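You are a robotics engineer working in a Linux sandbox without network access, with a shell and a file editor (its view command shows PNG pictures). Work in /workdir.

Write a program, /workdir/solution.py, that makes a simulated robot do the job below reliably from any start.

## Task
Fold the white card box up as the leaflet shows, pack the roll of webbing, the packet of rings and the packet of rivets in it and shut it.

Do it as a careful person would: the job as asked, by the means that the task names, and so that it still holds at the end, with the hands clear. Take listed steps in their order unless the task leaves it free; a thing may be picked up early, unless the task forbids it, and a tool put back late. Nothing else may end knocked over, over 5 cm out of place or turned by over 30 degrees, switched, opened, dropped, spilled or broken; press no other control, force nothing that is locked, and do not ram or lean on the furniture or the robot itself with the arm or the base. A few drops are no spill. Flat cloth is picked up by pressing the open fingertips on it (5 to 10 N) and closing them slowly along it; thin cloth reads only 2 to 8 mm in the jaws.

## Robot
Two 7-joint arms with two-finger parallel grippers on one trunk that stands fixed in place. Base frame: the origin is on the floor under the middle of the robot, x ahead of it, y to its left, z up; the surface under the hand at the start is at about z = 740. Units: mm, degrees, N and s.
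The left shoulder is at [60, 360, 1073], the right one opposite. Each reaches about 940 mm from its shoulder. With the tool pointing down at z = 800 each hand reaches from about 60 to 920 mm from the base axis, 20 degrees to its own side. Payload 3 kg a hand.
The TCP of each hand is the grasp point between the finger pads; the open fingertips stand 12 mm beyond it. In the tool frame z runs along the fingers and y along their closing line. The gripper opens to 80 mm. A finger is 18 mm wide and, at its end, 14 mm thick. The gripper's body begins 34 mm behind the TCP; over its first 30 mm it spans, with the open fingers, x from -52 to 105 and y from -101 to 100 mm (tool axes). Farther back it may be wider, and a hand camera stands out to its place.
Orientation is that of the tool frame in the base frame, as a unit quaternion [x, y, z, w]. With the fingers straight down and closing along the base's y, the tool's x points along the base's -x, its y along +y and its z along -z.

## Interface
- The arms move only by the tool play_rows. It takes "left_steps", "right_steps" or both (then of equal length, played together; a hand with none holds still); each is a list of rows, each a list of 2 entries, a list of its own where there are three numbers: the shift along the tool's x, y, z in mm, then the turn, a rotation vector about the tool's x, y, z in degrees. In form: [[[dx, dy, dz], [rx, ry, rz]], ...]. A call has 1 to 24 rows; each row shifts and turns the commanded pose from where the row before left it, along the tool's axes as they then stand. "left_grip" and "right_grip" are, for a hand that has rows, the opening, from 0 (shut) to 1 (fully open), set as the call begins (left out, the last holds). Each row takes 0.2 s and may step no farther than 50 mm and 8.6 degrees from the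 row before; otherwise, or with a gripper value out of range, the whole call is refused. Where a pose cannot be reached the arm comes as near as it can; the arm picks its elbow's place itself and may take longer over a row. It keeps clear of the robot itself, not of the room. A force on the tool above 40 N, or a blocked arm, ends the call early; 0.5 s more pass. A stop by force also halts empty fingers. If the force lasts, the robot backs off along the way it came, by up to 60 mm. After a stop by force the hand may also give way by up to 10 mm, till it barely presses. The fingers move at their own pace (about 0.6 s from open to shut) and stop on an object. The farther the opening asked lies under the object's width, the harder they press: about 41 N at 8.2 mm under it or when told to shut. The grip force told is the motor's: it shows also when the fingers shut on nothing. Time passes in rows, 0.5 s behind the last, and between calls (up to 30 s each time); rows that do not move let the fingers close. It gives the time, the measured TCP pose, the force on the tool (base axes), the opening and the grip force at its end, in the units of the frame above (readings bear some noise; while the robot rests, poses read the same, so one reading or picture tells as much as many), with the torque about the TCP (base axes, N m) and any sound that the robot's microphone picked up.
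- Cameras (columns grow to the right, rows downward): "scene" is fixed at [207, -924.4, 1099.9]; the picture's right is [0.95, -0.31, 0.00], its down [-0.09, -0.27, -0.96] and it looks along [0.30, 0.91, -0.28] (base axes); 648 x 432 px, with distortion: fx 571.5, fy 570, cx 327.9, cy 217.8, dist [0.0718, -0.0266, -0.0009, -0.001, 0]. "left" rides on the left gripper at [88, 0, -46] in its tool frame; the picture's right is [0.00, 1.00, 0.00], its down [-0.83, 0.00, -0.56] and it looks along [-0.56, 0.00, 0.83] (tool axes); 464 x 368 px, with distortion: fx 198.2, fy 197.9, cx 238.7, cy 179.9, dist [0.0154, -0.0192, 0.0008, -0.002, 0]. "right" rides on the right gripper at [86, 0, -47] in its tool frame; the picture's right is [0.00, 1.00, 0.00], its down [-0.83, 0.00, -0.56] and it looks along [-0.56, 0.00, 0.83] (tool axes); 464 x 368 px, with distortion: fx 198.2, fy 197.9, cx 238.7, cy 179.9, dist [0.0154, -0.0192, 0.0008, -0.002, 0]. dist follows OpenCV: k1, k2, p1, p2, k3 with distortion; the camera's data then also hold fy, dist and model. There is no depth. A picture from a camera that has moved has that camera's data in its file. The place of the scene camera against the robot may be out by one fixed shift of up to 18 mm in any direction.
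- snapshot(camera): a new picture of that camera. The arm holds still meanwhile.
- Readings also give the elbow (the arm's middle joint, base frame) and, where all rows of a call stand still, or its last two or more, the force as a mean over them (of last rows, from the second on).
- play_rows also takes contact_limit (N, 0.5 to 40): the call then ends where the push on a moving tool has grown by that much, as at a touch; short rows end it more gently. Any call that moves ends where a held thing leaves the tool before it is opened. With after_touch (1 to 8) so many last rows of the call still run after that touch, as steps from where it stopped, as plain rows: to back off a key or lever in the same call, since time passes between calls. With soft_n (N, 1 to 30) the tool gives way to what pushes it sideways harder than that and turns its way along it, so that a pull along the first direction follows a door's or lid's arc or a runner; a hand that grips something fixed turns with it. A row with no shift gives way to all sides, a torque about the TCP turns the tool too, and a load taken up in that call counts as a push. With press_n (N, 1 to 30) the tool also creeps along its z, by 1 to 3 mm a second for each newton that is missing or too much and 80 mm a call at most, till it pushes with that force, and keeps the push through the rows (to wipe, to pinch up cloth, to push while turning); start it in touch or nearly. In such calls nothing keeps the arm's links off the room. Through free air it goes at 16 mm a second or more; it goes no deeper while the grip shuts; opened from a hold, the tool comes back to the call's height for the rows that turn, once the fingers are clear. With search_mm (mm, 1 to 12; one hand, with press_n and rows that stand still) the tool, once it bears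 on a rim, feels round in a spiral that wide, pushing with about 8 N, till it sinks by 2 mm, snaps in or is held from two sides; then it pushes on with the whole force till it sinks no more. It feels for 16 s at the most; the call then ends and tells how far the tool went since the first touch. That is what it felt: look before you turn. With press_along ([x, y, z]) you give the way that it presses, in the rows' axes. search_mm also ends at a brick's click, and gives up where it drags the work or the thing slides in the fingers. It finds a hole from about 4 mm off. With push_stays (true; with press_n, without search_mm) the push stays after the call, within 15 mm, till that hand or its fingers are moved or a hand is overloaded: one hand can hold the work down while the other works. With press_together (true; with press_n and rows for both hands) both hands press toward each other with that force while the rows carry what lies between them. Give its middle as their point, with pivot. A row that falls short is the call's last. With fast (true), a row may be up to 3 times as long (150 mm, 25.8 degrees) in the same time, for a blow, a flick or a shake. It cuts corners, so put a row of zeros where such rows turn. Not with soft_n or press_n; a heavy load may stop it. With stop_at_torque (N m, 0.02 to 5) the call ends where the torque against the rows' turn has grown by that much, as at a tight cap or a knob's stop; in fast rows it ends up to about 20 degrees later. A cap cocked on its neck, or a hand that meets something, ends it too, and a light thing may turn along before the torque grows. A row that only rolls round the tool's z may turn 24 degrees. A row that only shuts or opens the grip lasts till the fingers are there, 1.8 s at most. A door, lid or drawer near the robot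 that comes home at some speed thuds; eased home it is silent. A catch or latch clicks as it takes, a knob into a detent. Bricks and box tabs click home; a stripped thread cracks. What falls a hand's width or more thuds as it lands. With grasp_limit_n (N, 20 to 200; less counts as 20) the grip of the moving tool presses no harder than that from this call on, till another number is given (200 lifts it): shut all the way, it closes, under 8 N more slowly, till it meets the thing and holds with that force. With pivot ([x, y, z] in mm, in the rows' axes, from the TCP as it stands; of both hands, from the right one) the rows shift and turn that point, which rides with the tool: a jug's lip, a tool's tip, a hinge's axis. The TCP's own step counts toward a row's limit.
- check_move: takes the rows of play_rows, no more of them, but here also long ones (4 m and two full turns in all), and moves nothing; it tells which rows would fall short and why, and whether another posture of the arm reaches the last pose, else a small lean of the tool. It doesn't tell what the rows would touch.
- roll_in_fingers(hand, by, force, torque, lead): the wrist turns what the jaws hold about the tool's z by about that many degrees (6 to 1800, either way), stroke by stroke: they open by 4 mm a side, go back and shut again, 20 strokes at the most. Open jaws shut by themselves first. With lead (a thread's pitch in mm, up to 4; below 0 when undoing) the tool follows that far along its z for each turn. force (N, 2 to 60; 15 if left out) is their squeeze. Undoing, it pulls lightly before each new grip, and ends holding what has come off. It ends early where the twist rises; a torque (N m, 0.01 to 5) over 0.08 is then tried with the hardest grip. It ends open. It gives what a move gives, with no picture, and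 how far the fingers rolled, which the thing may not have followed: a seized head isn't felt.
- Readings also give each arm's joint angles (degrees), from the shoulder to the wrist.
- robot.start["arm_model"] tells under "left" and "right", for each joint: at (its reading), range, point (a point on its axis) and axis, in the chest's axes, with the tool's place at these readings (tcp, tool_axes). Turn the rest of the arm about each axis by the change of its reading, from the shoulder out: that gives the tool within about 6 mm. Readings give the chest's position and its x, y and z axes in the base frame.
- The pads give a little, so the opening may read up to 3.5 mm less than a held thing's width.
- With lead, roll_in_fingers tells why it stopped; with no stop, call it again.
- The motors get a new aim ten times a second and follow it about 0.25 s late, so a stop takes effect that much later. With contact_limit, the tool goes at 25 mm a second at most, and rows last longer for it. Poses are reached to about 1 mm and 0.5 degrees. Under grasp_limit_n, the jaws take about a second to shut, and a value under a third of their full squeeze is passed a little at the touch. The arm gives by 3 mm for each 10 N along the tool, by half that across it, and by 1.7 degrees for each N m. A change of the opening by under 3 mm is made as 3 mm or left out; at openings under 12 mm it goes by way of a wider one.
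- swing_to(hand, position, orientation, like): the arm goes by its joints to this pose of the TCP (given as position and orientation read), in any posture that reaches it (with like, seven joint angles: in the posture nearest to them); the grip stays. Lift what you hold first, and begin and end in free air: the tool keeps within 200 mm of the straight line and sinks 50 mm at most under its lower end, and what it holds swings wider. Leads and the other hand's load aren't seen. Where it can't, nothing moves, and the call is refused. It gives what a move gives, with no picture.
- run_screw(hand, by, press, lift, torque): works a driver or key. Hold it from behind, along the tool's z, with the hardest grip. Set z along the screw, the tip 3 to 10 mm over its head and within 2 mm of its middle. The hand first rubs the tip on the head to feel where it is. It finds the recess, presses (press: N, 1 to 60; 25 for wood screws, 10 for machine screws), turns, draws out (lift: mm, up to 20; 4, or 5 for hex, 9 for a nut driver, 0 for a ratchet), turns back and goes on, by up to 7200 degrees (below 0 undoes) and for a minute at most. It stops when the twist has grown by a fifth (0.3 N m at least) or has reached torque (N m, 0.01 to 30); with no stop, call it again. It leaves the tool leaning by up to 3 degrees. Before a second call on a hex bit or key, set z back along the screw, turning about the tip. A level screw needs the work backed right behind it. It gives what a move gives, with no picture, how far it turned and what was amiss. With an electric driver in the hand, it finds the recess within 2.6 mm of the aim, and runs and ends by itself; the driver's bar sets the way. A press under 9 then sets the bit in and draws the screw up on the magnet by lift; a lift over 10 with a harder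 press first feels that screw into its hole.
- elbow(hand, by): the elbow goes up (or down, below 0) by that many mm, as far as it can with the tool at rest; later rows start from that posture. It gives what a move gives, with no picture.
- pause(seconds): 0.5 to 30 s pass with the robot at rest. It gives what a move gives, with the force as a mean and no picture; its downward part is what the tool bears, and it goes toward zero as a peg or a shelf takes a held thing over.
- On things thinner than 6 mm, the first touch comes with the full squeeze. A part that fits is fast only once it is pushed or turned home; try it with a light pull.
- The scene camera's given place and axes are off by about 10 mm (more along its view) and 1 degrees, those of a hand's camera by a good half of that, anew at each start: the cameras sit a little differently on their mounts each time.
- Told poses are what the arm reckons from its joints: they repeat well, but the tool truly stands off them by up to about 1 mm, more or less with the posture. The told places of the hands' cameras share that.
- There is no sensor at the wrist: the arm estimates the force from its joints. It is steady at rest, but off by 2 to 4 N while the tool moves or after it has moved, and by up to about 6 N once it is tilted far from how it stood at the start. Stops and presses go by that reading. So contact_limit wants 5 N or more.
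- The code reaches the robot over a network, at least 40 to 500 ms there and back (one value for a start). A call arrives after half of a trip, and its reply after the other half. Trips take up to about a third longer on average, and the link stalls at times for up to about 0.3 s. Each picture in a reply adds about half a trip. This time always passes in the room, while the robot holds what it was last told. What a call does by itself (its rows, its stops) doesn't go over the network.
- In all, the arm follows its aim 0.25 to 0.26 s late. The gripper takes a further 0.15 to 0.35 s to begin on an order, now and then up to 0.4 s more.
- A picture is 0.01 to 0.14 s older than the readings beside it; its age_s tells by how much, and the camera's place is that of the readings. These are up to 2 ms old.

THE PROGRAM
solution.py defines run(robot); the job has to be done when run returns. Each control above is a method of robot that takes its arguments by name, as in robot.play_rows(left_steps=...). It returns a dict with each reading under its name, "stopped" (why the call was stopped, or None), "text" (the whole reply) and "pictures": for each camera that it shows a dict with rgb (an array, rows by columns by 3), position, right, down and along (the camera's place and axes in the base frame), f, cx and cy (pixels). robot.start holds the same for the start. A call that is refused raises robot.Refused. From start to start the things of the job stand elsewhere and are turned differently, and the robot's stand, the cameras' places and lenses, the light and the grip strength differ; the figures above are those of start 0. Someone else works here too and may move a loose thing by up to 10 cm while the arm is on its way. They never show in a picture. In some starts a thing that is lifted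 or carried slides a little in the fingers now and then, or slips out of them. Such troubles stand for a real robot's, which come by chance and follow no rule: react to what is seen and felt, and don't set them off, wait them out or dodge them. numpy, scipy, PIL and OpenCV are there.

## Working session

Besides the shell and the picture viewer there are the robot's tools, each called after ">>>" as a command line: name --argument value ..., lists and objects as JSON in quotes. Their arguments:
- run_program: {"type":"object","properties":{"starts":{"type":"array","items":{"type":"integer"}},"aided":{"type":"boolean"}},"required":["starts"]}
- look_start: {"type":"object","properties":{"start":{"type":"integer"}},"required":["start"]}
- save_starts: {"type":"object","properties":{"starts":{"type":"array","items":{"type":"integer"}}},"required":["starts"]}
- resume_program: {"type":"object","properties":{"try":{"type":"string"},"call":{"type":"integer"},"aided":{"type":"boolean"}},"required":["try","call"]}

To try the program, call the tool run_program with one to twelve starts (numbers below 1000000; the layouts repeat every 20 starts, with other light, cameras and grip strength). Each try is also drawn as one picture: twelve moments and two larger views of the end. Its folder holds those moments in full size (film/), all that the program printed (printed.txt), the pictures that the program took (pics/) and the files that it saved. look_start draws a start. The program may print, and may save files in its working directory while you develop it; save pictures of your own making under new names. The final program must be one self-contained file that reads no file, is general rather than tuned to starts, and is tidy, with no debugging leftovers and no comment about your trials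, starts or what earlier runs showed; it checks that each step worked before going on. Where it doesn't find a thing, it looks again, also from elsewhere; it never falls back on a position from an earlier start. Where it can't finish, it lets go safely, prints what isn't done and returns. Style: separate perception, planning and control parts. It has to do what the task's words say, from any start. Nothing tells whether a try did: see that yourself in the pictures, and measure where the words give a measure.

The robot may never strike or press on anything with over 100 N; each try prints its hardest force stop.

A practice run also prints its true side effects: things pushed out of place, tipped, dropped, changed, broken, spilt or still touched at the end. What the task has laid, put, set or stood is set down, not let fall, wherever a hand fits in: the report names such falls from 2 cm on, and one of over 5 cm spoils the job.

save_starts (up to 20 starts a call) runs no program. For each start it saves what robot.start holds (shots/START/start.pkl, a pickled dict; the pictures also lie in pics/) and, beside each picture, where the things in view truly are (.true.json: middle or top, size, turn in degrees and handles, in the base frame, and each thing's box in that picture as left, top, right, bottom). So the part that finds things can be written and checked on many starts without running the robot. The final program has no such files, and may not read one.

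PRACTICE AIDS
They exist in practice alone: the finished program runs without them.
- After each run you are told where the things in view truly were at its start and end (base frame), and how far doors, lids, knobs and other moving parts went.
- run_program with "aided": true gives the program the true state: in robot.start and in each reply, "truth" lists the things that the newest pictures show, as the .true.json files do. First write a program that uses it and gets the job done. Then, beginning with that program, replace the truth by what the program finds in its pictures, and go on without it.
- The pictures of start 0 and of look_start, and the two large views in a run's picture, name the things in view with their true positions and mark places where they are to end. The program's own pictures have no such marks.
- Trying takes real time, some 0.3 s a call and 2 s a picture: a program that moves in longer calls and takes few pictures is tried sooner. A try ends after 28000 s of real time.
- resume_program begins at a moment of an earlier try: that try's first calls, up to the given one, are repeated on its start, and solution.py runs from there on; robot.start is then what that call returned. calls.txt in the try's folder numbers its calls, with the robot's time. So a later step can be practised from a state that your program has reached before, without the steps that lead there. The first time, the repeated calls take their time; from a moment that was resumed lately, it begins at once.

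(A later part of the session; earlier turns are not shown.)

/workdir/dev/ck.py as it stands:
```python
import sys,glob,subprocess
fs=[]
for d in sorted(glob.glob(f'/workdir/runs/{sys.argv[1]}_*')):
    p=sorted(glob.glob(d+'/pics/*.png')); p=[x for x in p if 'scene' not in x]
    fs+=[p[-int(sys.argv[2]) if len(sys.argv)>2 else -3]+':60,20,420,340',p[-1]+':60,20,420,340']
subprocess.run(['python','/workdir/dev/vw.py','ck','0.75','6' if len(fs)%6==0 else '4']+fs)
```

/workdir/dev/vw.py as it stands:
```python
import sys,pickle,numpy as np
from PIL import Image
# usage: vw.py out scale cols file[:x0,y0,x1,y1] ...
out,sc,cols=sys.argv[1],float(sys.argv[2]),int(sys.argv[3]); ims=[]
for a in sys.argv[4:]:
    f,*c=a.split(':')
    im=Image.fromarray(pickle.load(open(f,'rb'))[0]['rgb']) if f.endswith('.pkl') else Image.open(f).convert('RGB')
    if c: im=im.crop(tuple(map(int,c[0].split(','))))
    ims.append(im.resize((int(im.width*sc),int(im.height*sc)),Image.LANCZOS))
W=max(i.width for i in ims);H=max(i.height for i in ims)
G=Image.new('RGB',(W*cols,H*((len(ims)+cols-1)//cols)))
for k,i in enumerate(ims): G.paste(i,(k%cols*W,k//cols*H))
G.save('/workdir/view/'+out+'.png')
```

>>> run_program --starts '[140,141,143,144,145,147,149,150,153,155]'

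```text
start 140: the program ran to its end; ended at 1141 s after 537 calls; force stops 0; side effects: none; picture: runs/133_start140/film.png
truly, at the start (base frame, mm): white card box middle [493.0, -50.0, 741.0], turned 0.0 degrees; roll of webbing middle [401.0, -391.0, 750.0], turned 9.0 degrees; white card box inside top [493.0, -48.0, 743.0], turned 0.0 degrees; packet of rings middle [683.0, -334.0, 750.0], turned 109.0 degrees; packet of rivets middle [546.0, 404.0, 750.0], turned -165.0 degrees; white card box inner wall middle [492.0, -219.0, 741.0], turned to -0.0 degrees (shut 90.0, open 0.0); white card box wall top middle [492.0, -191.0, 741.0], turned to -0.0 degrees (shut 90.0, open 0.0); white card box front wall middle [492.0, -162.0, 741.0], turned to -0.0 degrees (shut 90.0, open 0.0); white card box left front ear middle [375.0, -162.0, 741.0], turned to -0.0 degrees (shut 90.0, open 0.0); white card box right front ear middle [609.0, -162.0, 741.0], turned to -0.0 degrees (shut 90.0, open 0.0); white card box right lid wing middle [600.0, 173.0, 741.0], turned to 0.0 degrees (shut 90.0, open 0.0); white card box lid middle [493.0, 170.0, 741.0], turned to 0.0 degrees (shut 90.0, open 0.0); white card box lid flap middle [494.0, 272.0, 741.0], turned to 0.0 degrees (shut 90.0, open 0.0); white card box left side middle [376.0, -49.0, 741.0], turned to 0.0 degrees (shut 90.0, open 0.0); white card box right back ear middle [610.0, 62.0, 741.0], turned to 0.0 degrees (shut 90.0, open 0.0); white card box back wall middle [493.0, 63.0, 741.0], turned to -0.0 degrees (shut 90.0, open 0.0)
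truly, at the end (base frame, mm): white card box middle [505.0, -106.0, 741.0], turned -10.0 degrees; roll of webbing middle [464.0, -107.0, 753.0], turned -32.0 degrees; white card box inside top [505.0, -104.0, 743.0], turned -10.0 degrees; packet of rings middle [515.0, -55.0, 753.0], turned -10.0 degrees; packet of rivets middle [537.0, -136.0, 753.0], turned 170.0 degrees; white card box wall top middle [490.0, -188.0, 793.0], turned to 88.4 degrees (shut 90.0, open 0.0); white card box front wall middle [489.0, -191.0, 767.0], turned to 89.4 degrees (shut 90.0, open 0.0); white card box lid flap middle [491.0, -180.0, 774.0], turned to 87.8 degrees (shut 90.0, open 0.0); white card box inner wall middle [490.0, -184.0, 768.0], turned to 90.8 degrees (shut 90.0, open 0.0); white card box left front ear middle [429.0, -177.0, 767.0], turned to 89.6 degrees (shut 90.0, open 0.0); white card box lid middle [506.0, -99.0, 794.0], turned to 91.8 degrees (shut 90.0, open 0.0); white card box right lid wing middle [592.0, -118.0, 774.0], turned to 87.9 degrees (shut 90.0, open 0.0); white card box right side middle [595.0, -122.0, 767.0], turned to 89.5 degrees (shut 90.0, open 0.0); white card box left lid wing middle [422.0, -87.0, 774.0], turned to 95.0 degrees (shut 90.0, open 0.0); white card box left side middle [415.0, -89.0, 767.0], turned to 89.9 degrees (shut 90.0, open 0.0); suitcase wheel middle [550.0, -645.0, 746.0], turned -90.0 degrees
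truly, parts that move: white card box inner wall turns from 90 (shut) to 0 (open) degrees: -0 at the start, -0 to 124.8 on the way, 90.8 at the end; white card box wall top turns from 90 (shut) to 0 (open) degrees: -0 at the start, -0.4 to 90.4 on the way, 88.4 at the end; white card box front wall turns from 90 (shut) to 0 (open) degrees: -0 at the start, -0.1 to 90.5 on the way, 89.4 at the end; white card box left front ear turns from 90 (shut) to 0 (open) degrees: -0 at the start, -54.4 to 165.9 on the way, 89.6 at the end; white card box right front ear turns from 90 (shut) to 0 (open) degrees: -0 at the start, -47.2 to 163.6 on the way, 89.6 at the end; white card box right lid wing turns from 90 (shut) to 0 (open) degrees: 0 at the start, 0 to 165.1 on the way, 87.9 at the end; white card box lid turns from 90 (shut) to 0 (open) degrees: 0 at the start, -0.8 to 91.9 on the way, 91.8 at the end; white card box lid flap turns from 90 (shut) to 0 (open) degrees: 0 at the start, -0.1 to 145.9 on the way, 87.8 at the end
The box is folded, packed and shut.

start 141: the program ran to its end; ended at 1362 s after 611 calls; force stops 2, the hardest at 40 N; side effects: none; picture: runs/133_start141/film.png
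truly, at the start (base frame, mm): white card box middle [481.0, -182.0, 741.0], turned 4.0 degrees; roll of webbing middle [531.0, -434.0, 750.0], turned -3.0 degrees; white card box inside top [481.0, -180.0, 743.0], turned 4.0 degrees; packet of rings middle [301.0, -443.0, 750.0], turned 101.0 degrees; packet of rivets middle [322.0, 281.0, 750.0], turned 104.0 degrees; leaflet middle [746.0, 41.0, 873.0], turned -93.0 degrees; white card box right back ear middle [590.0, -62.0, 741.0], turned to 0.0 degrees (shut 90.0, open 0.0); white card box right lid wing middle [571.0, 48.0, 741.0], turned to 0.0 degrees (shut 90.0, open 0.0); white card box back wall middle [473.0, -70.0, 741.0], turned to -0.0 degrees (shut 90.0, open 0.0); white card box left front ear middle [373.0, -303.0, 741.0], turned to -0.0 degrees (shut 90.0, open 0.0); white card box right side middle [598.0, -174.0, 741.0], turned to 0.0 degrees (shut 90.0, open 0.0); white card box inner wall middle [494.0, -351.0, 741.0], turned to -0.0 degrees (shut 90.0, open 0.0); white card box lid middle [465.0, 37.0, 741.0], turned to 0.0 degrees (shut 90.0, open 0.0); white card box wall top middle [492.0, -323.0, 741.0], turned to -0.0 degrees (shut 90.0, open 0.0); white card box front wall middle [490.0, -294.0, 741.0], turned to -0.0 degrees (shut 90.0, open 0.0); white card box lid flap middle [458.0, 139.0, 741.0], turned to 0.0 degrees (shut 90.0, open 0.0)
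truly, at the end (base frame, mm): white card box middle [464.0, -106.0, 741.0], turned -10.0 degrees; roll of webbing middle [422.0, -106.0, 753.0], turned -39.0 degrees; white card box inside top [464.0, -105.0, 743.0], turned -10.0 degrees; packet of rings middle [472.0, -55.0, 753.0], turned -10.0 degrees; packet of rivets middle [499.0, -136.0, 753.0], turned 172.0 degrees; white card box wall top middle [449.0, -189.0, 793.0], turned to 87.7 degrees (shut 90.0, open 0.0); white card box front wall middle [449.0, -192.0, 767.0], turned to 89.4 degrees (shut 90.0, open 0.0); white card box inner wall middle [450.0, -185.0, 768.0], turned to 91.5 degrees (shut 90.0, open 0.0); white card box left front ear middle [388.0, -178.0, 767.0], turned to 89.6 degrees (shut 90.0, open 0.0); white card box lid middle [465.0, -101.0, 789.0], turned to 92.4 degrees (shut 90.0, open 0.0); white card box right side middle [554.0, -122.0, 767.0], turned to 89.5 degrees (shut 90.0, open 0.0); white card box right lid wing middle [551.0, -119.0, 769.0], turned to 88.0 degrees (shut 90.0, open 0.0); white card box left side middle [374.0, -91.0, 767.0], turned to 90.1 degrees (shut 90.0, open 0.0); white card box right back ear middle [540.0, -35.0, 767.0], turned to 89.6 degrees (shut 90.0, open 0.0); white card box back wall middle [479.0, -21.0, 767.0], turned to 90.0 degrees (shut 90.0, open 0.0); white card box left back ear middle [416.0, -13.0, 767.0], turned to 89.6 degrees (shut 90.0, open 0.0)
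truly, parts that move: white card box right back ear turns from 90 (shut) to 0 (open) degrees: 0 at the start, -54.2 to 163.5 on the way, 89.6 at the end; white card box right lid wing turns from 90 (shut) to 0 (open) degrees: 0 at the start, 0 to 166 on the way, 88 at the end; white card box back wall turns from 90 (shut) to 0 (open) degrees: -0 at the start, -0.4 to 90.6 on the way, 90 at the end; white card box left front ear turns from 90 (shut) to 0 (open) degrees: -0 at the start, -46.3 to 164.4 on the way, 89.6 at the end; white card box right side turns from 90 (shut) to 0 (open) degrees: 0 at the start, 0 to 153.4 on the way, 89.5 at the end; white card box inner wall turns from 90 (shut) to 0 (open) degrees: -0 at the start, -0 to 132.3 on the way, 91.5 at the end; white card box lid turns from 90 (shut) to 0 (open) degrees: 0 at the start, -0.8 to 92.4 on the way, 92.4 at the end; white card box wall top turns from 90 (shut) to 0 (open) degrees: -0 at the start, -0.5 to 89.9 on the way, 87.7 at the end
pushing the flat box within reach: stopped in row 4 (right hand): the force on the tool passed its limit at 40 N (the readings are from after the stop); the commanded pose is now the measured one
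The box is folded, packed and shut.

start 143: the program ran to its end; ended at 1193 s after 530 calls; force stops 0; side effects: none; picture: runs/133_start143/film.png
truly, at the start (base frame, mm): white card box middle [465.0, -39.0, 741.0], turned 13.0 degrees; roll of webbing middle [454.0, -477.0, 750.0], turned -52.0 degrees; white card box inside top [465.0, -38.0, 743.0], turned 13.0 degrees; packet of rings middle [567.0, -291.0, 750.0], turned -40.0 degrees; packet of rivets middle [556.0, 405.0, 750.0], turned -83.0 degrees; white card box right back ear middle [555.0, 96.0, 741.0], turned to 0.0 degrees (shut 90.0, open 0.0); white card box back wall middle [440.0, 70.0, 741.0], turned to -0.0 degrees (shut 90.0, open 0.0); white card box right lid wing middle [520.0, 202.0, 741.0], turned to 0.0 degrees (shut 90.0, open 0.0); white card box lid middle [417.0, 174.0, 741.0], turned to -0.0 degrees (shut 90.0, open 0.0); white card box right side middle [580.0, -13.0, 741.0], turned to 0.0 degrees (shut 90.0, open 0.0); white card box left back ear middle [326.0, 44.0, 741.0], turned to 0.0 degrees (shut 90.0, open 0.0); white card box inner wall middle [503.0, -205.0, 741.0], turned to -0.0 degrees (shut 90.0, open 0.0); white card box left lid wing middle [312.0, 154.0, 741.0], turned to 0.0 degrees (shut 90.0, open 0.0); white card box lid flap middle [394.0, 274.0, 741.0], turned to 0.0 degrees (shut 90.0, open 0.0); white card box wall top middle [497.0, -177.0, 741.0], turned to -0.0 degrees (shut 90.0, open 0.0); white card box left side middle [351.0, -65.0, 741.0], turned to 0.0 degrees (shut 90.0, open 0.0)
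truly, at the end (base frame, mm): white card box middle [510.0, -106.0, 741.0], turned -10.0 degrees; roll of webbing middle [469.0, -109.0, 753.0], turned -92.0 degrees; white card box inside top [510.0, -104.0, 743.0], turned -10.0 degrees; packet of rings middle [520.0, -56.0, 753.0], turned -10.0 degrees; packet of rivets middle [542.0, -136.0, 753.0], turned -11.0 degrees; white card box wall top middle [495.0, -188.0, 793.0], turned to 86.1 degrees (shut 90.0, open 0.0); white card box front wall middle [494.0, -191.0, 767.0], turned to 89.5 degrees (shut 90.0, open 0.0); white card box inner wall middle [496.0, -184.0, 768.0], turned to 93.1 degrees (shut 90.0, open 0.0); white card box lid middle [510.0, -101.0, 789.0], turned to 92.4 degrees (shut 90.0, open 0.0); white card box right lid wing middle [596.0, -119.0, 769.0], turned to 88.0 degrees (shut 90.0, open 0.0); white card box right side middle [600.0, -122.0, 767.0], turned to 89.5 degrees (shut 90.0, open 0.0); white card box left lid wing middle [424.0, -88.0, 769.0], turned to 88.0 degrees (shut 90.0, open 0.0); white card box left side middle [419.0, -90.0, 767.0], turned to 89.8 degrees (shut 90.0, open 0.0); suitcase wheel middle [550.0, -645.0, 746.0], turned -90.0 degrees; axle pin middle [460.0, -670.0, 766.0], turned -90.0 degrees; suitcase wheel middle [645.0, -645.0, 746.0], turned -90.0 degrees
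truly, parts that move: white card box right back ear turns from 90 (shut) to 0 (open) degrees: 0 at the start, -52.2 to 161.8 on the way, 90 at the end; white card box back wall turns from 90 (shut) to 0 (open) degrees: -0 at the start, -0 to 90.5 on the way, 89.9 at the end; white card box right lid wing turns from 90 (shut) to 0 (open) degrees: 0 at the start, 0 to 165.4 on the way, 88 at the end; white card box lid turns from 90 (shut) to 0 (open) degrees: -0 at the start, -1.5 to 92.4 on the way, 92.4 at the end; white card box right side turns from 90 (shut) to 0 (open) degrees: 0 at the start, 0 to 152.9 on the way, 89.5 at the end; white card box left back ear turns from 90 (shut) to 0 (open) degrees: 0 at the start, -54.7 to 166.2 on the way, 90 at the end; white card box inner wall turns from 90 (shut) to 0 (open) degrees: -0 at the start, -0 to 129.6 on the way, 93.1 at the end; white card box left lid wing turns from 90 (shut) to 0 (open) degrees: 0 at the start, 0 to 164.9 on the way, 88 at the end
raising the back wall: the wall has slipped in the fingers
The box is folded, packed and shut.

start 144: the program ran to its end; ended at 1163 s after 494 calls; force stops 1, the hardest at 40 N; side effects: none; picture: runs/133_start144/film.png
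truly, at the start (base frame, mm): white card box middle [475.0, 110.0, 741.0], turned 157.0 degrees; roll of webbing middle [356.0, -367.0, 750.0], turned 50.0 degrees; white card box inside top [474.0, 108.0, 743.0], turned 157.0 degrees; packet of rings middle [470.0, -269.0, 750.0], turned 89.0 degrees; packet of rivets middle [663.0, 385.0, 750.0], turned 170.0 degrees; white card box inner wall middle [540.0, 266.0, 741.0], turned to -0.0 degrees (shut 90.0, open 0.0); white card box left front ear middle [626.0, 168.0, 741.0], turned to -0.0 degrees (shut 90.0, open 0.0); white card box wall top middle [529.0, 240.0, 741.0], turned to -0.0 degrees (shut 90.0, open 0.0); white card box front wall middle [518.0, 213.0, 741.0], turned to -0.0 degrees (shut 90.0, open 0.0); white card box left lid wing middle [487.0, -137.0, 741.0], turned to 0.0 degrees (shut 90.0, open 0.0); white card box left side middle [583.0, 64.0, 741.0], turned to 0.0 degrees (shut 90.0, open 0.0); white card box right front ear middle [410.0, 259.0, 741.0], turned to -0.0 degrees (shut 90.0, open 0.0); white card box left back ear middle [539.0, -39.0, 741.0], turned to 0.0 degrees (shut 90.0, open 0.0); white card box lid flap middle [350.0, -187.0, 741.0], turned to 0.0 degrees (shut 90.0, open 0.0); white card box lid middle [390.0, -92.0, 741.0], turned to 0.0 degrees (shut 90.0, open 0.0); leaflet middle [838.0, 0.0, 873.0], turned -96.0 degrees
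truly, at the end (base frame, mm): white card box inside top [463.0, 108.0, 743.0], turned -169.0 degrees; white card box wall top middle [447.0, 192.0, 793.0], turned to 86.5 degrees (shut 90.0, open 0.0); white card box front wall middle [446.0, 195.0, 767.0], turned to 89.4 degrees (shut 90.0, open 0.0); white card box inner wall middle [447.0, 188.0, 768.0], turned to 92.6 degrees (shut 90.0, open 0.0); white card box lid flap middle [448.0, 184.0, 765.0], turned to 86.6 degrees (shut 90.0, open 0.0); white card box lid middle [463.0, 104.0, 789.0], turned to 93.4 degrees (shut 90.0, open 0.0); white card box left side middle [552.0, 127.0, 767.0], turned to 89.6 degrees (shut 90.0, open 0.0); white card box left lid wing middle [549.0, 123.0, 769.0], turned to 88.4 degrees (shut 90.0, open 0.0); white card box right lid wing middle [377.0, 90.0, 769.0], turned to 88.0 degrees (shut 90.0, open 0.0); white card box right side middle [372.0, 93.0, 767.0], turned to 89.9 degrees (shut 90.0, open 0.0); white card box back wall middle [478.0, 24.0, 767.0], turned to 88.9 degrees (shut 90.0, open 0.0); suitcase wheel middle [500.0, -695.0, 746.0], turned -90.0 degrees; suitcase wheel middle [595.0, -695.0, 746.0], turned -90.0 degrees; axle pin middle [410.0, -720.0, 766.0], turned -90.0 degrees; calculator middle [870.0, 400.0, 750.0], turned -98.0 degrees
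truly, parts that move: white card box inner wall turns from 90 (shut) to 0 (open) degrees: -0 at the start, -0 to 129.9 on the way, 92.6 at the end; white card box left front ear turns from 90 (shut) to 0 (open) degrees: -0 at the start, -47.2 to 166.7 on the way, 89.6 at the end; white card box wall top turns from 90 (shut) to 0 (open) degrees: -0 at the start, -0.6 to 88.6 on the way, 86.5 at the end; white card box front wall turns from 90 (shut) to 0 (open) degrees: -0 at the start, -0.1 to 90.6 on the way, 89.4 at the end; white card box left lid wing turns from 90 (shut) to 0 (open) degrees: 0 at the start, 0 to 166.7 on the way, 88.4 at the end; white card box left side turns from 90 (shut) to 0 (open) degrees: 0 at the start, 0 to 153.2 on the way, 89.6 at the end; white card box right front ear turns from 90 (shut) to 0 (open) degrees: -0 at the start, -46.9 to 163.9 on the way, 89.6 at the end; white card box left back ear turns from 90 (shut) to 0 (open) degrees: 0 at the start, -53.3 to 165.2 on the way, 89.5 at the end
The box is folded, packed and shut.

start 145: the program ran to its end; ended at 1320 s after 531 calls; force stops 0; side effects: none; picture: runs/133_start145/film.png
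truly, at the start (base frame, mm): white card box middle [440.0, -10.0, 741.0], turned 12.0 degrees; roll of webbing middle [361.0, -285.0, 750.0], turned 133.0 degrees; white card box inside top [440.0, -9.0, 743.0], turned 12.0 degrees; packet of rings middle [471.0, -335.0, 750.0], turned -102.0 degrees; packet of rivets middle [575.0, 432.0, 750.0], turned 141.0 degrees; leaflet middle [742.0, 150.0, 873.0], turned -101.0 degrees; white card box right back ear middle [531.0, 124.0, 741.0], turned to 0.0 degrees (shut 90.0, open 0.0); white card box right lid wing middle [497.0, 230.0, 741.0], turned to 0.0 degrees (shut 90.0, open 0.0); white card box back wall middle [416.0, 99.0, 741.0], turned to -0.0 degrees (shut 90.0, open 0.0); white card box right side middle [555.0, 15.0, 741.0], turned to 0.0 degrees (shut 90.0, open 0.0); white card box lid middle [393.0, 204.0, 741.0], turned to 0.0 degrees (shut 90.0, open 0.0); white card box inner wall middle [477.0, -176.0, 741.0], turned to -0.0 degrees (shut 90.0, open 0.0); stapler arm middle [851.0, -381.0, 781.0], turned to -0.0 degrees (shut 0.0, open 9.0); white card box right front ear middle [579.0, -95.0, 741.0], turned to -0.0 degrees (shut 90.0, open 0.0); white card box wall top middle [470.0, -148.0, 741.0], turned to -0.0 degrees (shut 90.0, open 0.0); white card box front wall middle [464.0, -120.0, 741.0], turned to -0.0 degrees (shut 90.0, open 0.0)
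truly, at the end (base frame, mm): white card box middle [460.0, -105.0, 741.0], turned -10.0 degrees; roll of webbing middle [420.0, -110.0, 753.0], turned 93.0 degrees; white card box inside top [460.0, -104.0, 743.0], turned -10.0 degrees; packet of rings middle [471.0, -56.0, 753.0], turned 170.0 degrees; packet of rivets middle [493.0, -136.0, 753.0], turned 170.0 degrees; white card box wall top middle [445.0, -188.0, 793.0], turned to 86.6 degrees (shut 90.0, open 0.0); white card box front wall middle [445.0, -191.0, 767.0], turned to 89.4 degrees (shut 90.0, open 0.0); white card box inner wall middle [446.0, -184.0, 768.0], turned to 92.5 degrees (shut 90.0, open 0.0); white card box lid flap middle [447.0, -180.0, 769.0], turned to 86.6 degrees (shut 90.0, open 0.0); white card box lid middle [461.0, -98.0, 792.0], turned to 93.1 degrees (shut 90.0, open 0.0); white card box right side middle [550.0, -121.0, 767.0], turned to 89.5 degrees (shut 90.0, open 0.0); white card box right lid wing middle [547.0, -117.0, 772.0], turned to 88.9 degrees (shut 90.0, open 0.0); white card box left lid wing middle [374.0, -86.0, 772.0], turned to 88.0 degrees (shut 90.0, open 0.0); white card box left side middle [370.0, -90.0, 767.0], turned to 90.0 degrees (shut 90.0, open 0.0); suitcase wheel middle [450.0, -645.0, 746.0], turned -90.0 degrees; leaflet middle [742.0, 150.0, 873.0], turned -101.0 degrees
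truly, parts that move: white card box right back ear turns from 90 (shut) to 0 (open) degrees: 0 at the start, -53.2 to 164.8 on the way, 89.4 at the end; white card box right lid wing turns from 90 (shut) to 0 (open) degrees: 0 at the start, 0 to 166.6 on the way, 88.9 at the end; white card box back wall turns from 90 (shut) to 0 (open) degrees: -0 at the start, -0.3 to 90.5 on the way, 87.6 at the end; white card box right side turns from 90 (shut) to 0 (open) degrees: 0 at the start, 0 to 153.1 on the way, 89.5 at the end; white card box lid turns from 90 (shut) to 0 (open) degrees: 0 at the start, -0.8 to 93.1 on the way, 93.1 at the end; white card box inner wall turns from 90 (shut) to 0 (open) degrees: -0 at the start, -0 to 124.1 on the way, 92.5 at the end; stapler arm turns from 0 (shut) to 9 (open) degrees: -0 at the start, -0 to -0 on the way, -0 at the end; white card box right front ear turns from 90 (shut) to 0 (open) degrees: -0 at the start, -46.2 to 164.5 on the way, 89.6 at the end
The box is folded, packed and shut.

start 147: the program ran to its end; ended at 1142 s after 533 calls; force stops 0; side effects: none; picture: runs/133_start147/film.png
truly, at the start (base frame, mm): white card box middle [582.0, -99.0, 741.0], turned 151.0 degrees; roll of webbing middle [551.0, -554.0, 750.0], turned 112.0 degrees; white card box inside top [581.0, -100.0, 743.0], turned 151.0 degrees; packet of rings middle [828.0, -369.0, 750.0], turned 88.0 degrees; packet of rivets middle [477.0, 284.0, 750.0], turned -169.0 degrees; white card box lid flap middle [428.0, -381.0, 741.0], turned to 0.0 degrees (shut 90.0, open 0.0); white card box right front ear middle [534.0, 56.0, 741.0], turned to -0.0 degrees (shut 90.0, open 0.0); white card box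 right lid wing middle [381.0, -243.0, 741.0], turned to 0.0 degrees (shut 90.0, open 0.0); white card box lid middle [477.0, -291.0, 741.0], turned to 0.0 degrees (shut 90.0, open 0.0); white card box right side middle [479.0, -42.0, 741.0], turned to 0.0 degrees (shut 90.0, open 0.0); white card box wall top middle [650.0, 25.0, 741.0], turned to -0.0 degrees (shut 90.0, open 0.0); white card box inner wall middle [664.0, 50.0, 741.0], turned to -0.0 degrees (shut 90.0, open 0.0); white card box front wall middle [636.0, 0.0, 741.0], turned to -0.0 degrees (shut 90.0, open 0.0); white card box left lid wing middle [569.0, -345.0, 741.0], turned to 0.0 degrees (shut 90.0, open 0.0); white card box back wall middle [528.0, -197.0, 741.0], turned to -0.0 degrees (shut 90.0, open 0.0); white card box right back ear middle [426.0, -141.0, 741.0], turned to 0.0 degrees (shut 90.0, open 0.0)
truly, at the end (base frame, mm): white card box inside top [545.0, 105.0, 743.0], turned -168.0 degrees; white card box wall top middle [528.0, 188.0, 793.0], turned to 89.6 degrees (shut 90.0, open 0.0); white card box front wall middle [527.0, 191.0, 767.0], turned to 89.4 degrees (shut 90.0, open 0.0); white card box lid flap middle [529.0, 180.0, 773.0], turned to 87.6 degrees (shut 90.0, open 0.0); white card box inner wall middle [529.0, 184.0, 767.0], turned to 89.6 degrees (shut 90.0, open 0.0); white card box lid middle [546.0, 99.0, 793.0], turned to 92.0 degrees (shut 90.0, open 0.0); white card box right lid wing middle [462.0, 85.0, 773.0], turned to 94.5 degrees (shut 90.0, open 0.0); white card box right side middle [455.0, 88.0, 767.0], turned to 90.1 degrees (shut 90.0, open 0.0); white card box left lid wing middle [631.0, 121.0, 773.0], turned to 87.9 degrees (shut 90.0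, open 0.0); white card box left side middle [634.0, 125.0, 767.0], turned to 89.5 degrees (shut 90.0, open 0.0); white card box back wall middle [563.0, 20.0, 767.0], turned to 87.5 degrees (shut 90.0, open 0.0); suitcase wheel middle [600.0, -695.0, 746.0], turned -90.0 degrees; axle pin middle [510.0, -720.0, 766.0], turned -90.0 degrees; suitcase wheel middle [695.0, -695.0, 746.0], turned -90.0 degrees
truly, parts that move: white card box lid flap turns from 90 (shut) to 0 (open) degrees: 0 at the start, 0 to 146.2 on the way, 87.6 at the end; white card box right front ear turns from 90 (shut) to 0 (open) degrees: -0 at the start, -46.5 to 164 on the way, 89.6 at the end; white card box right lid wing turns from 90 (shut) to 0 (open) degrees: 0 at the start, 0 to 171 on the way, 94.5 at the end; white card box lid turns from 90 (shut) to 0 (open) degrees: 0 at the start, -0.7 to 92.3 on the way, 92 at the end; white card box right side turns from 90 (shut) to 0 (open) degrees: 0 at the start, 0 to 153.1 on the way, 90.1 at the end; white card box wall top turns from 90 (shut) to 0 (open) degrees: -0 at the start, -0.3 to 90.3 on the way, 89.6 at the end; white card box inner wall turns from 90 (shut) to 0 (open) degrees: -0 at the start, -0 to 117.6 on the way, 89.6 at the end; white card box front wall turns from 90 (shut) to 0 (open) degrees: -0 at the start, -0.1 to 90.6 on the way, 89.4 at the end
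The box is folded, packed and shut.

start 149: the program ran to its end; ended at 1350 s after 645 calls; force stops 1, the hardest at 40 N; side effects: none; picture: runs/133_start149/film.png
truly, at the start (base frame, mm): white card box middle [450.0, -105.0, 741.0], turned 10.0 degrees; roll of webbing middle [370.0, -407.0, 750.0], turned -75.0 degrees; white card box inside top [450.0, -103.0, 743.0], turned 10.0 degrees; packet of rings middle [594.0, -337.0, 750.0], turned 15.0 degrees; packet of rivets middle [372.0, 300.0, 750.0], turned -141.0 degrees; white card box back wall middle [431.0, 6.0, 741.0], turned to -0.0 degrees (shut 90.0, open 0.0); white card box right back ear middle [547.0, 25.0, 741.0], turned to 0.0 degrees (shut 90.0, open 0.0); white card box right lid wing middle [518.0, 133.0, 741.0], turned to 0.0 degrees (shut 90.0, open 0.0); white card box lid middle [413.0, 112.0, 741.0], turned to 0.0 degrees (shut 90.0, open 0.0); white card box left front ear middle [353.0, -235.0, 741.0], turned to -0.0 degrees (shut 90.0, open 0.0); white card box inner wall middle [478.0, -272.0, 741.0], turned to -0.0 degrees (shut 90.0, open 0.0); white card box right side middle [565.0, -85.0, 741.0], turned to 0.0 degrees (shut 90.0, open 0.0); white card box wall top middle [474.0, -244.0, 741.0], turned to -0.0 degrees (shut 90.0, open 0.0); white card box lid flap middle [396.0, 213.0, 741.0], turned to 0.0 degrees (shut 90.0, open 0.0); white card box left lid wing middle [307.0, 97.0, 741.0], turned to 0.0 degrees (shut 90.0, open 0.0); white card box left back ear middle [316.0, -14.0, 741.0], turned to 0.0 degrees (shut 90.0, open 0.0)
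truly, at the end (base frame, mm): white card box middle [439.0, -106.0, 741.0], turned -11.0 degrees; roll of webbing middle [396.0, -108.0, 753.0], turned -124.0 degrees; white card box inside top [439.0, -104.0, 743.0], turned -11.0 degrees; packet of rings middle [448.0, -56.0, 753.0], turned -11.0 degrees; packet of rivets middle [475.0, -136.0, 753.0], turned 169.0 degrees; white card box wall top middle [423.0, -188.0, 793.0], turned to 87.3 degrees (shut 90.0, open 0.0); white card box front wall middle [422.0, -191.0, 767.0], turned to 89.4 degrees (shut 90.0, open 0.0); white card box inner wall middle [424.0, -184.0, 768.0], turned to 91.8 degrees (shut 90.0, open 0.0); white card box lid flap middle [425.0, -179.0, 771.0], turned to 87.2 degrees (shut 90.0, open 0.0); white card box right lid wing middle [526.0, -119.0, 773.0], turned to 87.9 degrees (shut 90.0, open 0.0); white card box right side middle [529.0, -123.0, 767.0], turned to 89.5 degrees (shut 90.0, open 0.0); white card box lid middle [441.0, -99.0, 792.0], turned to 92.5 degrees (shut 90.0, open 0.0); white card box left lid wing middle [356.0, -85.0, 773.0], turned to 93.7 degrees (shut 90.0, open 0.0); white card box left side middle [349.0, -88.0, 767.0], turned to 90.2 degrees (shut 90.0, open 0.0); white card box right back ear middle [517.0, -36.0, 767.0], turned to 89.4 degrees (shut 90.0, open 0.0); white card box back wall middle [456.0, -20.0, 767.0], turned to 87.5 degrees (shut 90.0, open 0.0)
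truly, parts that move: white card box back wall turns from 90 (shut) to 0 (open) degrees: -0 at the start, -0.1 to 90.5 on the way, 87.5 at the end; white card box right back ear turns from 90 (shut) to 0 (open) degrees: 0 at the start, -54 to 164.1 on the way, 89.4 at the end; white card box right lid wing turns from 90 (shut) to 0 (open) degrees: 0 at the start, 0 to 167.3 on the way, 87.9 at the end; white card box lid turns from 90 (shut) to 0 (open) degrees: 0 at the start, -0.8 to 92.5 on the way, 92.5 at the end; white card box left front ear turns from 90 (shut) to 0 (open) degrees: -0 at the start, -46.1 to 161.1 on the way, 89.6 at the end; white card box inner wall turns from 90 (shut) to 0 (open) degrees: -0 at the start, -0 to 131.3 on the way, 91.8 at the end; white card box right side turns from 90 (shut) to 0 (open) degrees: 0 at the start, 0 to 153.4 on the way, 89.5 at the end; white card box wall top turns from 90 (shut) to 0 (open) degrees: -0 at the start, -0.5 to 89.4 on the way, 87.3 at the end
moving the packet of rivets aside: stopped in row 7 (left hand): the held thing left the tool; the commanded pose is now the measured one
sliding the box into place: the box seems to have moved
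raising the back wall: the box seems to have moved
packing the packet of rivets: stopped in row 1 (left hand): the held thing left the tool; the commanded pose is now the measured one
The box is folded, packed and shut.

start 150: the program ran to its end; ended at 1256 s after 540 calls; force stops 0; side effects: none; picture: runs/133_start150/film.png
truly, at the start (base frame, mm): white card box middle [459.0, -1.0, 741.0], turned -14.0 degrees; roll of webbing middle [361.0, -244.0, 750.0], turned 73.0 degrees; white card box inside top [460.0, 1.0, 743.0], turned -14.0 degrees; packet of rings middle [588.0, -314.0, 750.0], turned 98.0 degrees; packet of rivets middle [395.0, 379.0, 750.0], turned 104.0 degrees; white card box lid middle [513.0, 212.0, 741.0], turned to 0.0 degrees (shut 90.0, open 0.0); white card box right front ear middle [545.0, -139.0, 741.0], turned to -0.0 degrees (shut 90.0, open 0.0); white card box back wall middle [487.0, 108.0, 741.0], turned to -0.0 degrees (shut 90.0, open 0.0); white card box right lid wing middle [618.0, 189.0, 741.0], turned to 0.0 degrees (shut 90.0, open 0.0); leaflet middle [769.0, -32.0, 873.0], turned -89.0 degrees; white card box right back ear middle [600.0, 79.0, 741.0], turned to 0.0 degrees (shut 90.0, open 0.0); white card box left lid wing middle [411.0, 241.0, 741.0], turned to 0.0 degrees (shut 90.0, open 0.0); white card box lid flap middle [539.0, 311.0, 741.0], turned to 0.0 degrees (shut 90.0, open 0.0); white card box left back ear middle [373.0, 137.0, 741.0], turned to 0.0 degrees (shut 90.0, open 0.0); stapler arm middle [851.0, -431.0, 781.0], turned to -0.0 degrees (shut 0.0, open 9.0); white card box right side middle [573.0, -30.0, 741.0], turned to 0.0 degrees (shut 90.0, open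 0.0)
truly, at the end (base frame, mm): white card box middle [484.0, -106.0, 741.0], turned -10.0 degrees; roll of webbing middle [444.0, -108.0, 753.0], turned 33.0 degrees; white card box inside top [484.0, -104.0, 743.0], turned -10.0 degrees; packet of rings middle [495.0, -55.0, 753.0], turned -10.0 degrees; packet of rivets middle [520.0, -134.0, 753.0], turned 170.0 degrees; white card box wall top middle [470.0, -188.0, 793.0], turned to 87.2 degrees (shut 90.0, open 0.0); white card box front wall middle [469.0, -191.0, 767.0], turned to 89.4 degrees (shut 90.0, open 0.0); white card box inner wall middle [470.0, -184.0, 768.0], turned to 92.0 degrees (shut 90.0, open 0.0); white card box lid flap middle [471.0, -180.0, 771.0], turned to 87.0 degrees (shut 90.0, open 0.0); white card box lid middle [485.0, -99.0, 792.0], turned to 92.7 degrees (shut 90.0, open 0.0); white card box right lid wing middle [571.0, -117.0, 772.0], turned to 87.9 degrees (shut 90.0, open 0.0); white card box right side middle [574.0, -122.0, 767.0], turned to 89.5 degrees (shut 90.0, open 0.0); white card box left lid wing middle [401.0, -87.0, 772.0], turned to 96.0 degrees (shut 90.0, open 0.0); white card box left side middle [394.0, -90.0, 767.0], turned to 90.4 degrees (shut 90.0, open 0.0); white card box right back ear middle [561.0, -35.0, 767.0], turned to 89.4 degrees (shut 90.0, open 0.0); white card box back wall middle [499.0, -19.0, 767.0], turned to 87.5 degrees (shut 90.0, open 0.0)
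truly, parts that move: white card box lid turns from 90 (shut) to 0 (open) degrees: 0 at the start, -0.8 to 92.7 on the way, 92.7 at the end; white card box right front ear turns from 90 (shut) to 0 (open) degrees: -0 at the start, -46.7 to 165 on the way, 89.6 at the end; white card box back wall turns from 90 (shut) to 0 (open) degrees: -0 at the start, -0.1 to 90.5 on the way, 87.5 at the end; white card box right lid wing turns from 90 (shut) to 0 (open) degrees: 0 at the start, 0 to 166 on the way, 87.9 at the end; white card box right back ear turns from 90 (shut) to 0 (open) degrees: 0 at the start, -53.5 to 163.1 on the way, 89.4 at the end; white card box left lid wing turns from 90 (shut) to 0 (open) degrees: 0 at the start, 0 to 170.9 on the way, 96 at the end; white card box lid flap turns from 90 (shut) to 0 (open) degrees: 0 at the start, 0 to 144.9 on the way, 87 at the end; white card box left back ear turns from 90 (shut) to 0 (open) degrees: 0 at the start, -49.1 to 164.9 on the way, 87.1 at the end
The box is folded, packed and shut.

start 153: the program ran to its end; ended at 1453 s after 676 calls; force stops 1, the hardest at 40 N; side effects: none; picture: runs/133_start153/film.png
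truly, at the start (base frame, mm): white card box middle [481.0, -237.0, 741.0], turned 11.0 degrees; roll of webbing middle [401.0, -491.0, 750.0], turned 87.0 degrees; white card box inside top [481.0, -235.0, 743.0], turned 11.0 degrees; packet of rings middle [605.0, -533.0, 750.0], turned 63.0 degrees; packet of rivets middle [580.0, 285.0, 750.0], turned 132.0 degrees; white card box inner wall middle [512.0, -403.0, 741.0], turned to -0.0 degrees (shut 90.0, open 0.0); white card box right lid wing middle [545.0, 2.0, 741.0], turned to 0.0 degrees (shut 90.0, open 0.0); white card box left front ear middle [386.0, -368.0, 741.0], turned to -0.0 degrees (shut 90.0, open 0.0); white card box wall top middle [507.0, -375.0, 741.0], turned to -0.0 degrees (shut 90.0, open 0.0); white card box right back ear middle [576.0, -105.0, 741.0], turned to 0.0 degrees (shut 90.0, open 0.0); white card box front wall middle [501.0, -347.0, 741.0], turned to -0.0 degrees (shut 90.0, open 0.0); white card box lid middle [441.0, -21.0, 741.0], turned to 0.0 degrees (shut 90.0, open 0.0); leaflet middle [800.0, -132.0, 873.0], turned -91.0 degrees; white card box lid flap middle [422.0, 80.0, 741.0], turned to 0.0 degrees (shut 90.0, open 0.0); white card box back wall middle [460.0, -126.0, 741.0], turned to -0.0 degrees (shut 90.0, open 0.0); suitcase wheel middle [500.0, -745.0, 746.0], turned -90.0 degrees
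truly, at the end (base frame, mm): white card box middle [466.0, -108.0, 741.0], turned -10.0 degrees; roll of webbing middle [425.0, -110.0, 753.0], turned 59.0 degrees; white card box inside top [467.0, -107.0, 743.0], turned -10.0 degrees; packet of rings middle [476.0, -56.0, 753.0], turned -10.0 degrees; packet of rivets middle [504.0, -138.0, 753.0], turned 171.0 degrees; white card box wall top middle [452.0, -191.0, 793.0], turned to 86.7 degrees (shut 90.0, open 0.0); white card box front wall middle [452.0, -194.0, 767.0], turned to 89.4 degrees (shut 90.0, open 0.0); white card box inner wall middle [453.0, -187.0, 768.0], turned to 92.4 degrees (shut 90.0, open 0.0); white card box lid middle [467.0, -103.0, 790.0], turned to 92.2 degrees (shut 90.0, open 0.0); white card box right side middle [557.0, -124.0, 767.0], turned to 89.5 degrees (shut 90.0, open 0.0); white card box right lid wing middle [553.0, -120.0, 770.0], turned to 87.9 degrees (shut 90.0, open 0.0); white card box left lid wing middle [380.0, -91.0, 770.0], turned to 88.0 degrees (shut 90.0, open 0.0); white card box left side middle [376.0, -93.0, 767.0], turned to 90.2 degrees (shut 90.0, open 0.0); white card box right back ear middle [543.0, -37.0, 767.0], turned to 89.6 degrees (shut 90.0, open 0.0); white card box back wall middle [481.0, -23.0, 767.0], turned to 89.7 degrees (shut 90.0, open 0.0); white card box left back ear middle [418.0, -16.0, 767.0], turned to 89.6 degrees (shut 90.0, open 0.0)
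truly, parts that move: white card box inner wall turns from 90 (shut) to 0 (open) degrees: -0 at the start, -0 to 128.8 on the way, 92.4 at the end; white card box right lid wing turns from 90 (shut) to 0 (open) degrees: 0 at the start, 0 to 167.8 on the way, 87.9 at the end; white card box left front ear turns from 90 (shut) to 0 (open) degrees: -0 at the start, -44.7 to 164.7 on the way, 89.6 at the end; white card box wall top turns from 90 (shut) to 0 (open) degrees: -0 at the start, -0.4 to 88.8 on the way, 86.7 at the end; white card box right back ear turns from 90 (shut) to 0 (open) degrees: 0 at the start, -52.7 to 163.9 on the way, 89.6 at the end; white card box front wall turns from 90 (shut) to 0 (open) degrees: -0 at the start, -0.1 to 90.5 on the way, 89.4 at the end; white card box lid turns from 90 (shut) to 0 (open) degrees: 0 at the start, -0.8 to 92.2 on the way, 92.2 at the end; white card box lid flap turns from 90 (shut) to 0 (open) degrees: 0 at the start, 0 to 145 on the way, 87.9 at the end
folding the far side: the box seems to have moved
sliding the box into place: the box seems to have moved
sliding the box into place: the box seems to have moved
packing the roll of webbing: the fingers missed the roll of webbing
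packing the packet of rivets: stopped in row 22 (left hand): the held thing left the tool; the commanded pose is now the measured one
The box is folded, packed and shut.

start 155: the program ran to its end; ended at 1222 s after 590 calls; force stops 0; side effects: none; picture: runs/133_start155/film.png
truly, at the start (base frame, mm): white card box middle [533.0, -4.0, 741.0], turned 160.0 degrees; roll of webbing middle [356.0, -403.0, 750.0], turned -54.0 degrees; white card box inside top [533.0, -6.0, 743.0], turned 160.0 degrees; packet of rings middle [664.0, -359.0, 750.0], turned 77.0 degrees; packet of rivets middle [402.0, 214.0, 750.0], turned 110.0 degrees; white card box wall top middle [582.0, 128.0, 741.0], turned to -0.0 degrees (shut 90.0, open 0.0); white card box front wall middle [572.0, 101.0, 741.0], turned to -0.0 degrees (shut 90.0, open 0.0); white card box inner wall middle [592.0, 155.0, 741.0], turned to -0.0 degrees (shut 90.0, open 0.0); white card box right front ear middle [462.0, 142.0, 741.0], turned to -0.0 degrees (shut 90.0, open 0.0); white card box left front ear middle [682.0, 61.0, 741.0], turned to -0.0 degrees (shut 90.0, open 0.0); white card box right side middle [423.0, 36.0, 741.0], turned to 0.0 degrees (shut 90.0, open 0.0); white card box left side middle [643.0, -45.0, 741.0], turned to 0.0 degrees (shut 90.0, open 0.0); white card box lid flap middle [422.0, -306.0, 741.0], turned to 0.0 degrees (shut 90.0, open 0.0); white card box left lid wing middle [557.0, -250.0, 741.0], turned to 0.0 degrees (shut 90.0, open 0.0); white card box back wall middle [495.0, -110.0, 741.0], turned to -0.0 degrees (shut 90.0, open 0.0); white card box lid middle [458.0, -210.0, 741.0], turned to 0.0 degrees (shut 90.0,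 open 0.0)
truly, at the end (base frame, mm): white card box middle [505.0, 105.0, 741.0], turned -170.0 degrees; white card box inside top [505.0, 103.0, 743.0], turned -170.0 degrees; white card box wall top middle [490.0, 187.0, 793.0], turned to 86.7 degrees (shut 90.0, open 0.0); white card box front wall middle [489.0, 190.0, 767.0], turned to 89.4 degrees (shut 90.0, open 0.0); white card box lid flap middle [491.0, 179.0, 773.0], turned to 87.6 degrees (shut 90.0, open 0.0); white card box inner wall middle [491.0, 183.0, 768.0], turned to 92.5 degrees (shut 90.0, open 0.0); white card box lid middle [506.0, 98.0, 793.0], turned to 92.0 degrees (shut 90.0, open 0.0); white card box left lid wing middle [592.0, 117.0, 773.0], turned to 87.9 degrees (shut 90.0, open 0.0); white card box left side middle [595.0, 121.0, 767.0], turned to 89.5 degrees (shut 90.0, open 0.0); white card box right lid wing middle [421.0, 86.0, 773.0], turned to 94.3 degrees (shut 90.0, open 0.0); white card box right side middle [414.0, 89.0, 767.0], turned to 89.7 degrees (shut 90.0, open 0.0); white card box back wall middle [520.0, 19.0, 767.0], turned to 87.5 degrees (shut 90.0, open 0.0); white card box right back ear middle [457.0, 12.0, 767.0], turned to 89.4 degrees (shut 90.0, open 0.0); suitcase wheel middle [550.0, -695.0, 746.0], turned -90.0 degrees; axle pin middle [460.0, -720.0, 766.0], turned -90.0 degrees; suitcase wheel middle [645.0, -695.0, 746.0], turned -90.0 degrees
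truly, parts that move: white card box wall top turns from 90 (shut) to 0 (open) degrees: -0 at the start, -0.4 to 88.9 on the way, 86.7 at the end; white card box front wall turns from 90 (shut) to 0 (open) degrees: -0 at the start, -0.1 to 90.5 on the way, 89.4 at the end; white card box inner wall turns from 90 (shut) to 0 (open) degrees: -0 at the start, -0 to 132.3 on the way, 92.5 at the end; white card box right front ear turns from 90 (shut) to 0 (open) degrees: -0 at the start, -46.4 to 165.2 on the way, 89.6 at the end; white card box left front ear turns from 90 (shut) to 0 (open) degrees: -0 at the start, -47.3 to 163.4 on the way, 89.6 at the end; white card box right side turns from 90 (shut) to 0 (open) degrees: 0 at the start, 0 to 153.2 on the way, 89.7 at the end; white card box left side turns from 90 (shut) to 0 (open) degrees: 0 at the start, 0 to 153.2 on the way, 89.5 at the end; white card box lid flap turns from 90 (shut) to 0 (open) degrees: 0 at the start, 0 to 146 on the way, 87.6 at the end
moving the packet of rivets aside: stopped in row 5 (left hand): the held thing left the tool; the commanded pose is now the measured one
packing the packet of rings: stopped in row 7 (right hand): the held thing left the tool; the commanded pose is now the measured one
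The box is folded, packed and shut.
```

```bash
cd /workdir && python dev/ck.py 133 3 && cmp solution.py dev/final_0410.py && echo "final in place"
for r in 129 130 131 133; do for d in runs/${r}_start*; do cmp -s $d/solution.py solution.py || echo "DIFFERENT $d"; n=$(grep -c "held thing left" $d/printed.txt); [ $n -gt 0 ] && echo "$d drops $n"; done; done; echo; cat runs/{129,130,131,133}_start*/printed.txt | sed 's/.*: \(the [^:]*\)$/\1/; s/.*held thing left.*/held thing left/; s/.*passed its limit.*/force limit/' | sort | uniq -c
```

```text
final in place
runs/130_start137 drops 1
runs/130_start138 drops 1
runs/131_start157 drops 2
runs/131_start219 drops 2
runs/133_start149 drops 2
runs/133_start153 drops 1
runs/133_start155 drops 2

     40 The box is folded, packed and shut.
      5 force limit
     11 held thing left
      6 the box seems to have moved
      1 the far side slipped off the finger
      1 the fingers came down on something beside the roll of webbing
      1 the fingers missed the packet of rivets
      1 the fingers missed the roll of webbing
      2 the near side slipped off the finger
      2 the wall has slipped in the fingers
```

View /workdir/view/ck.png

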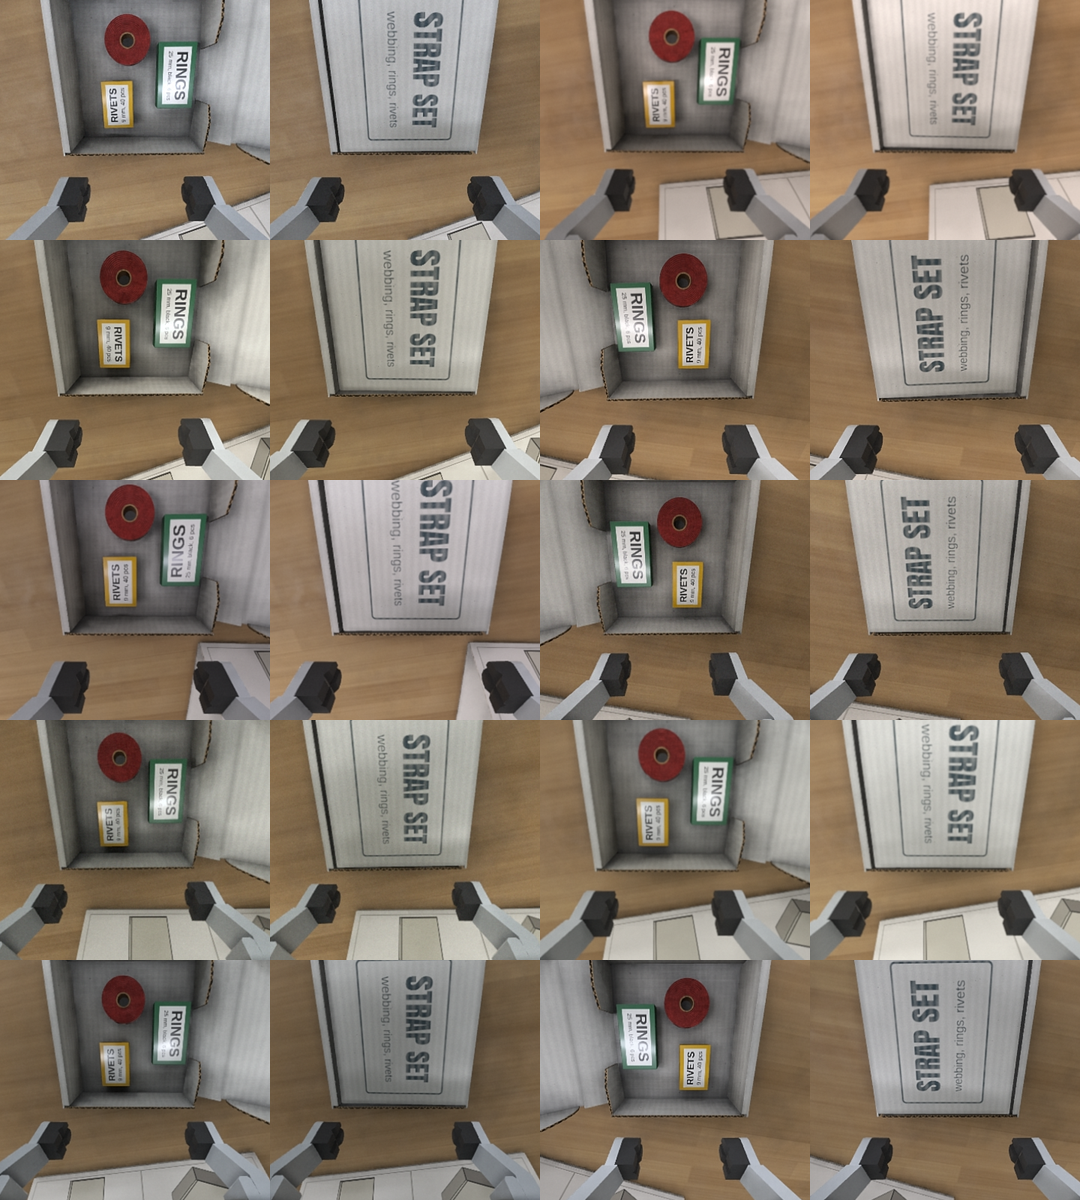

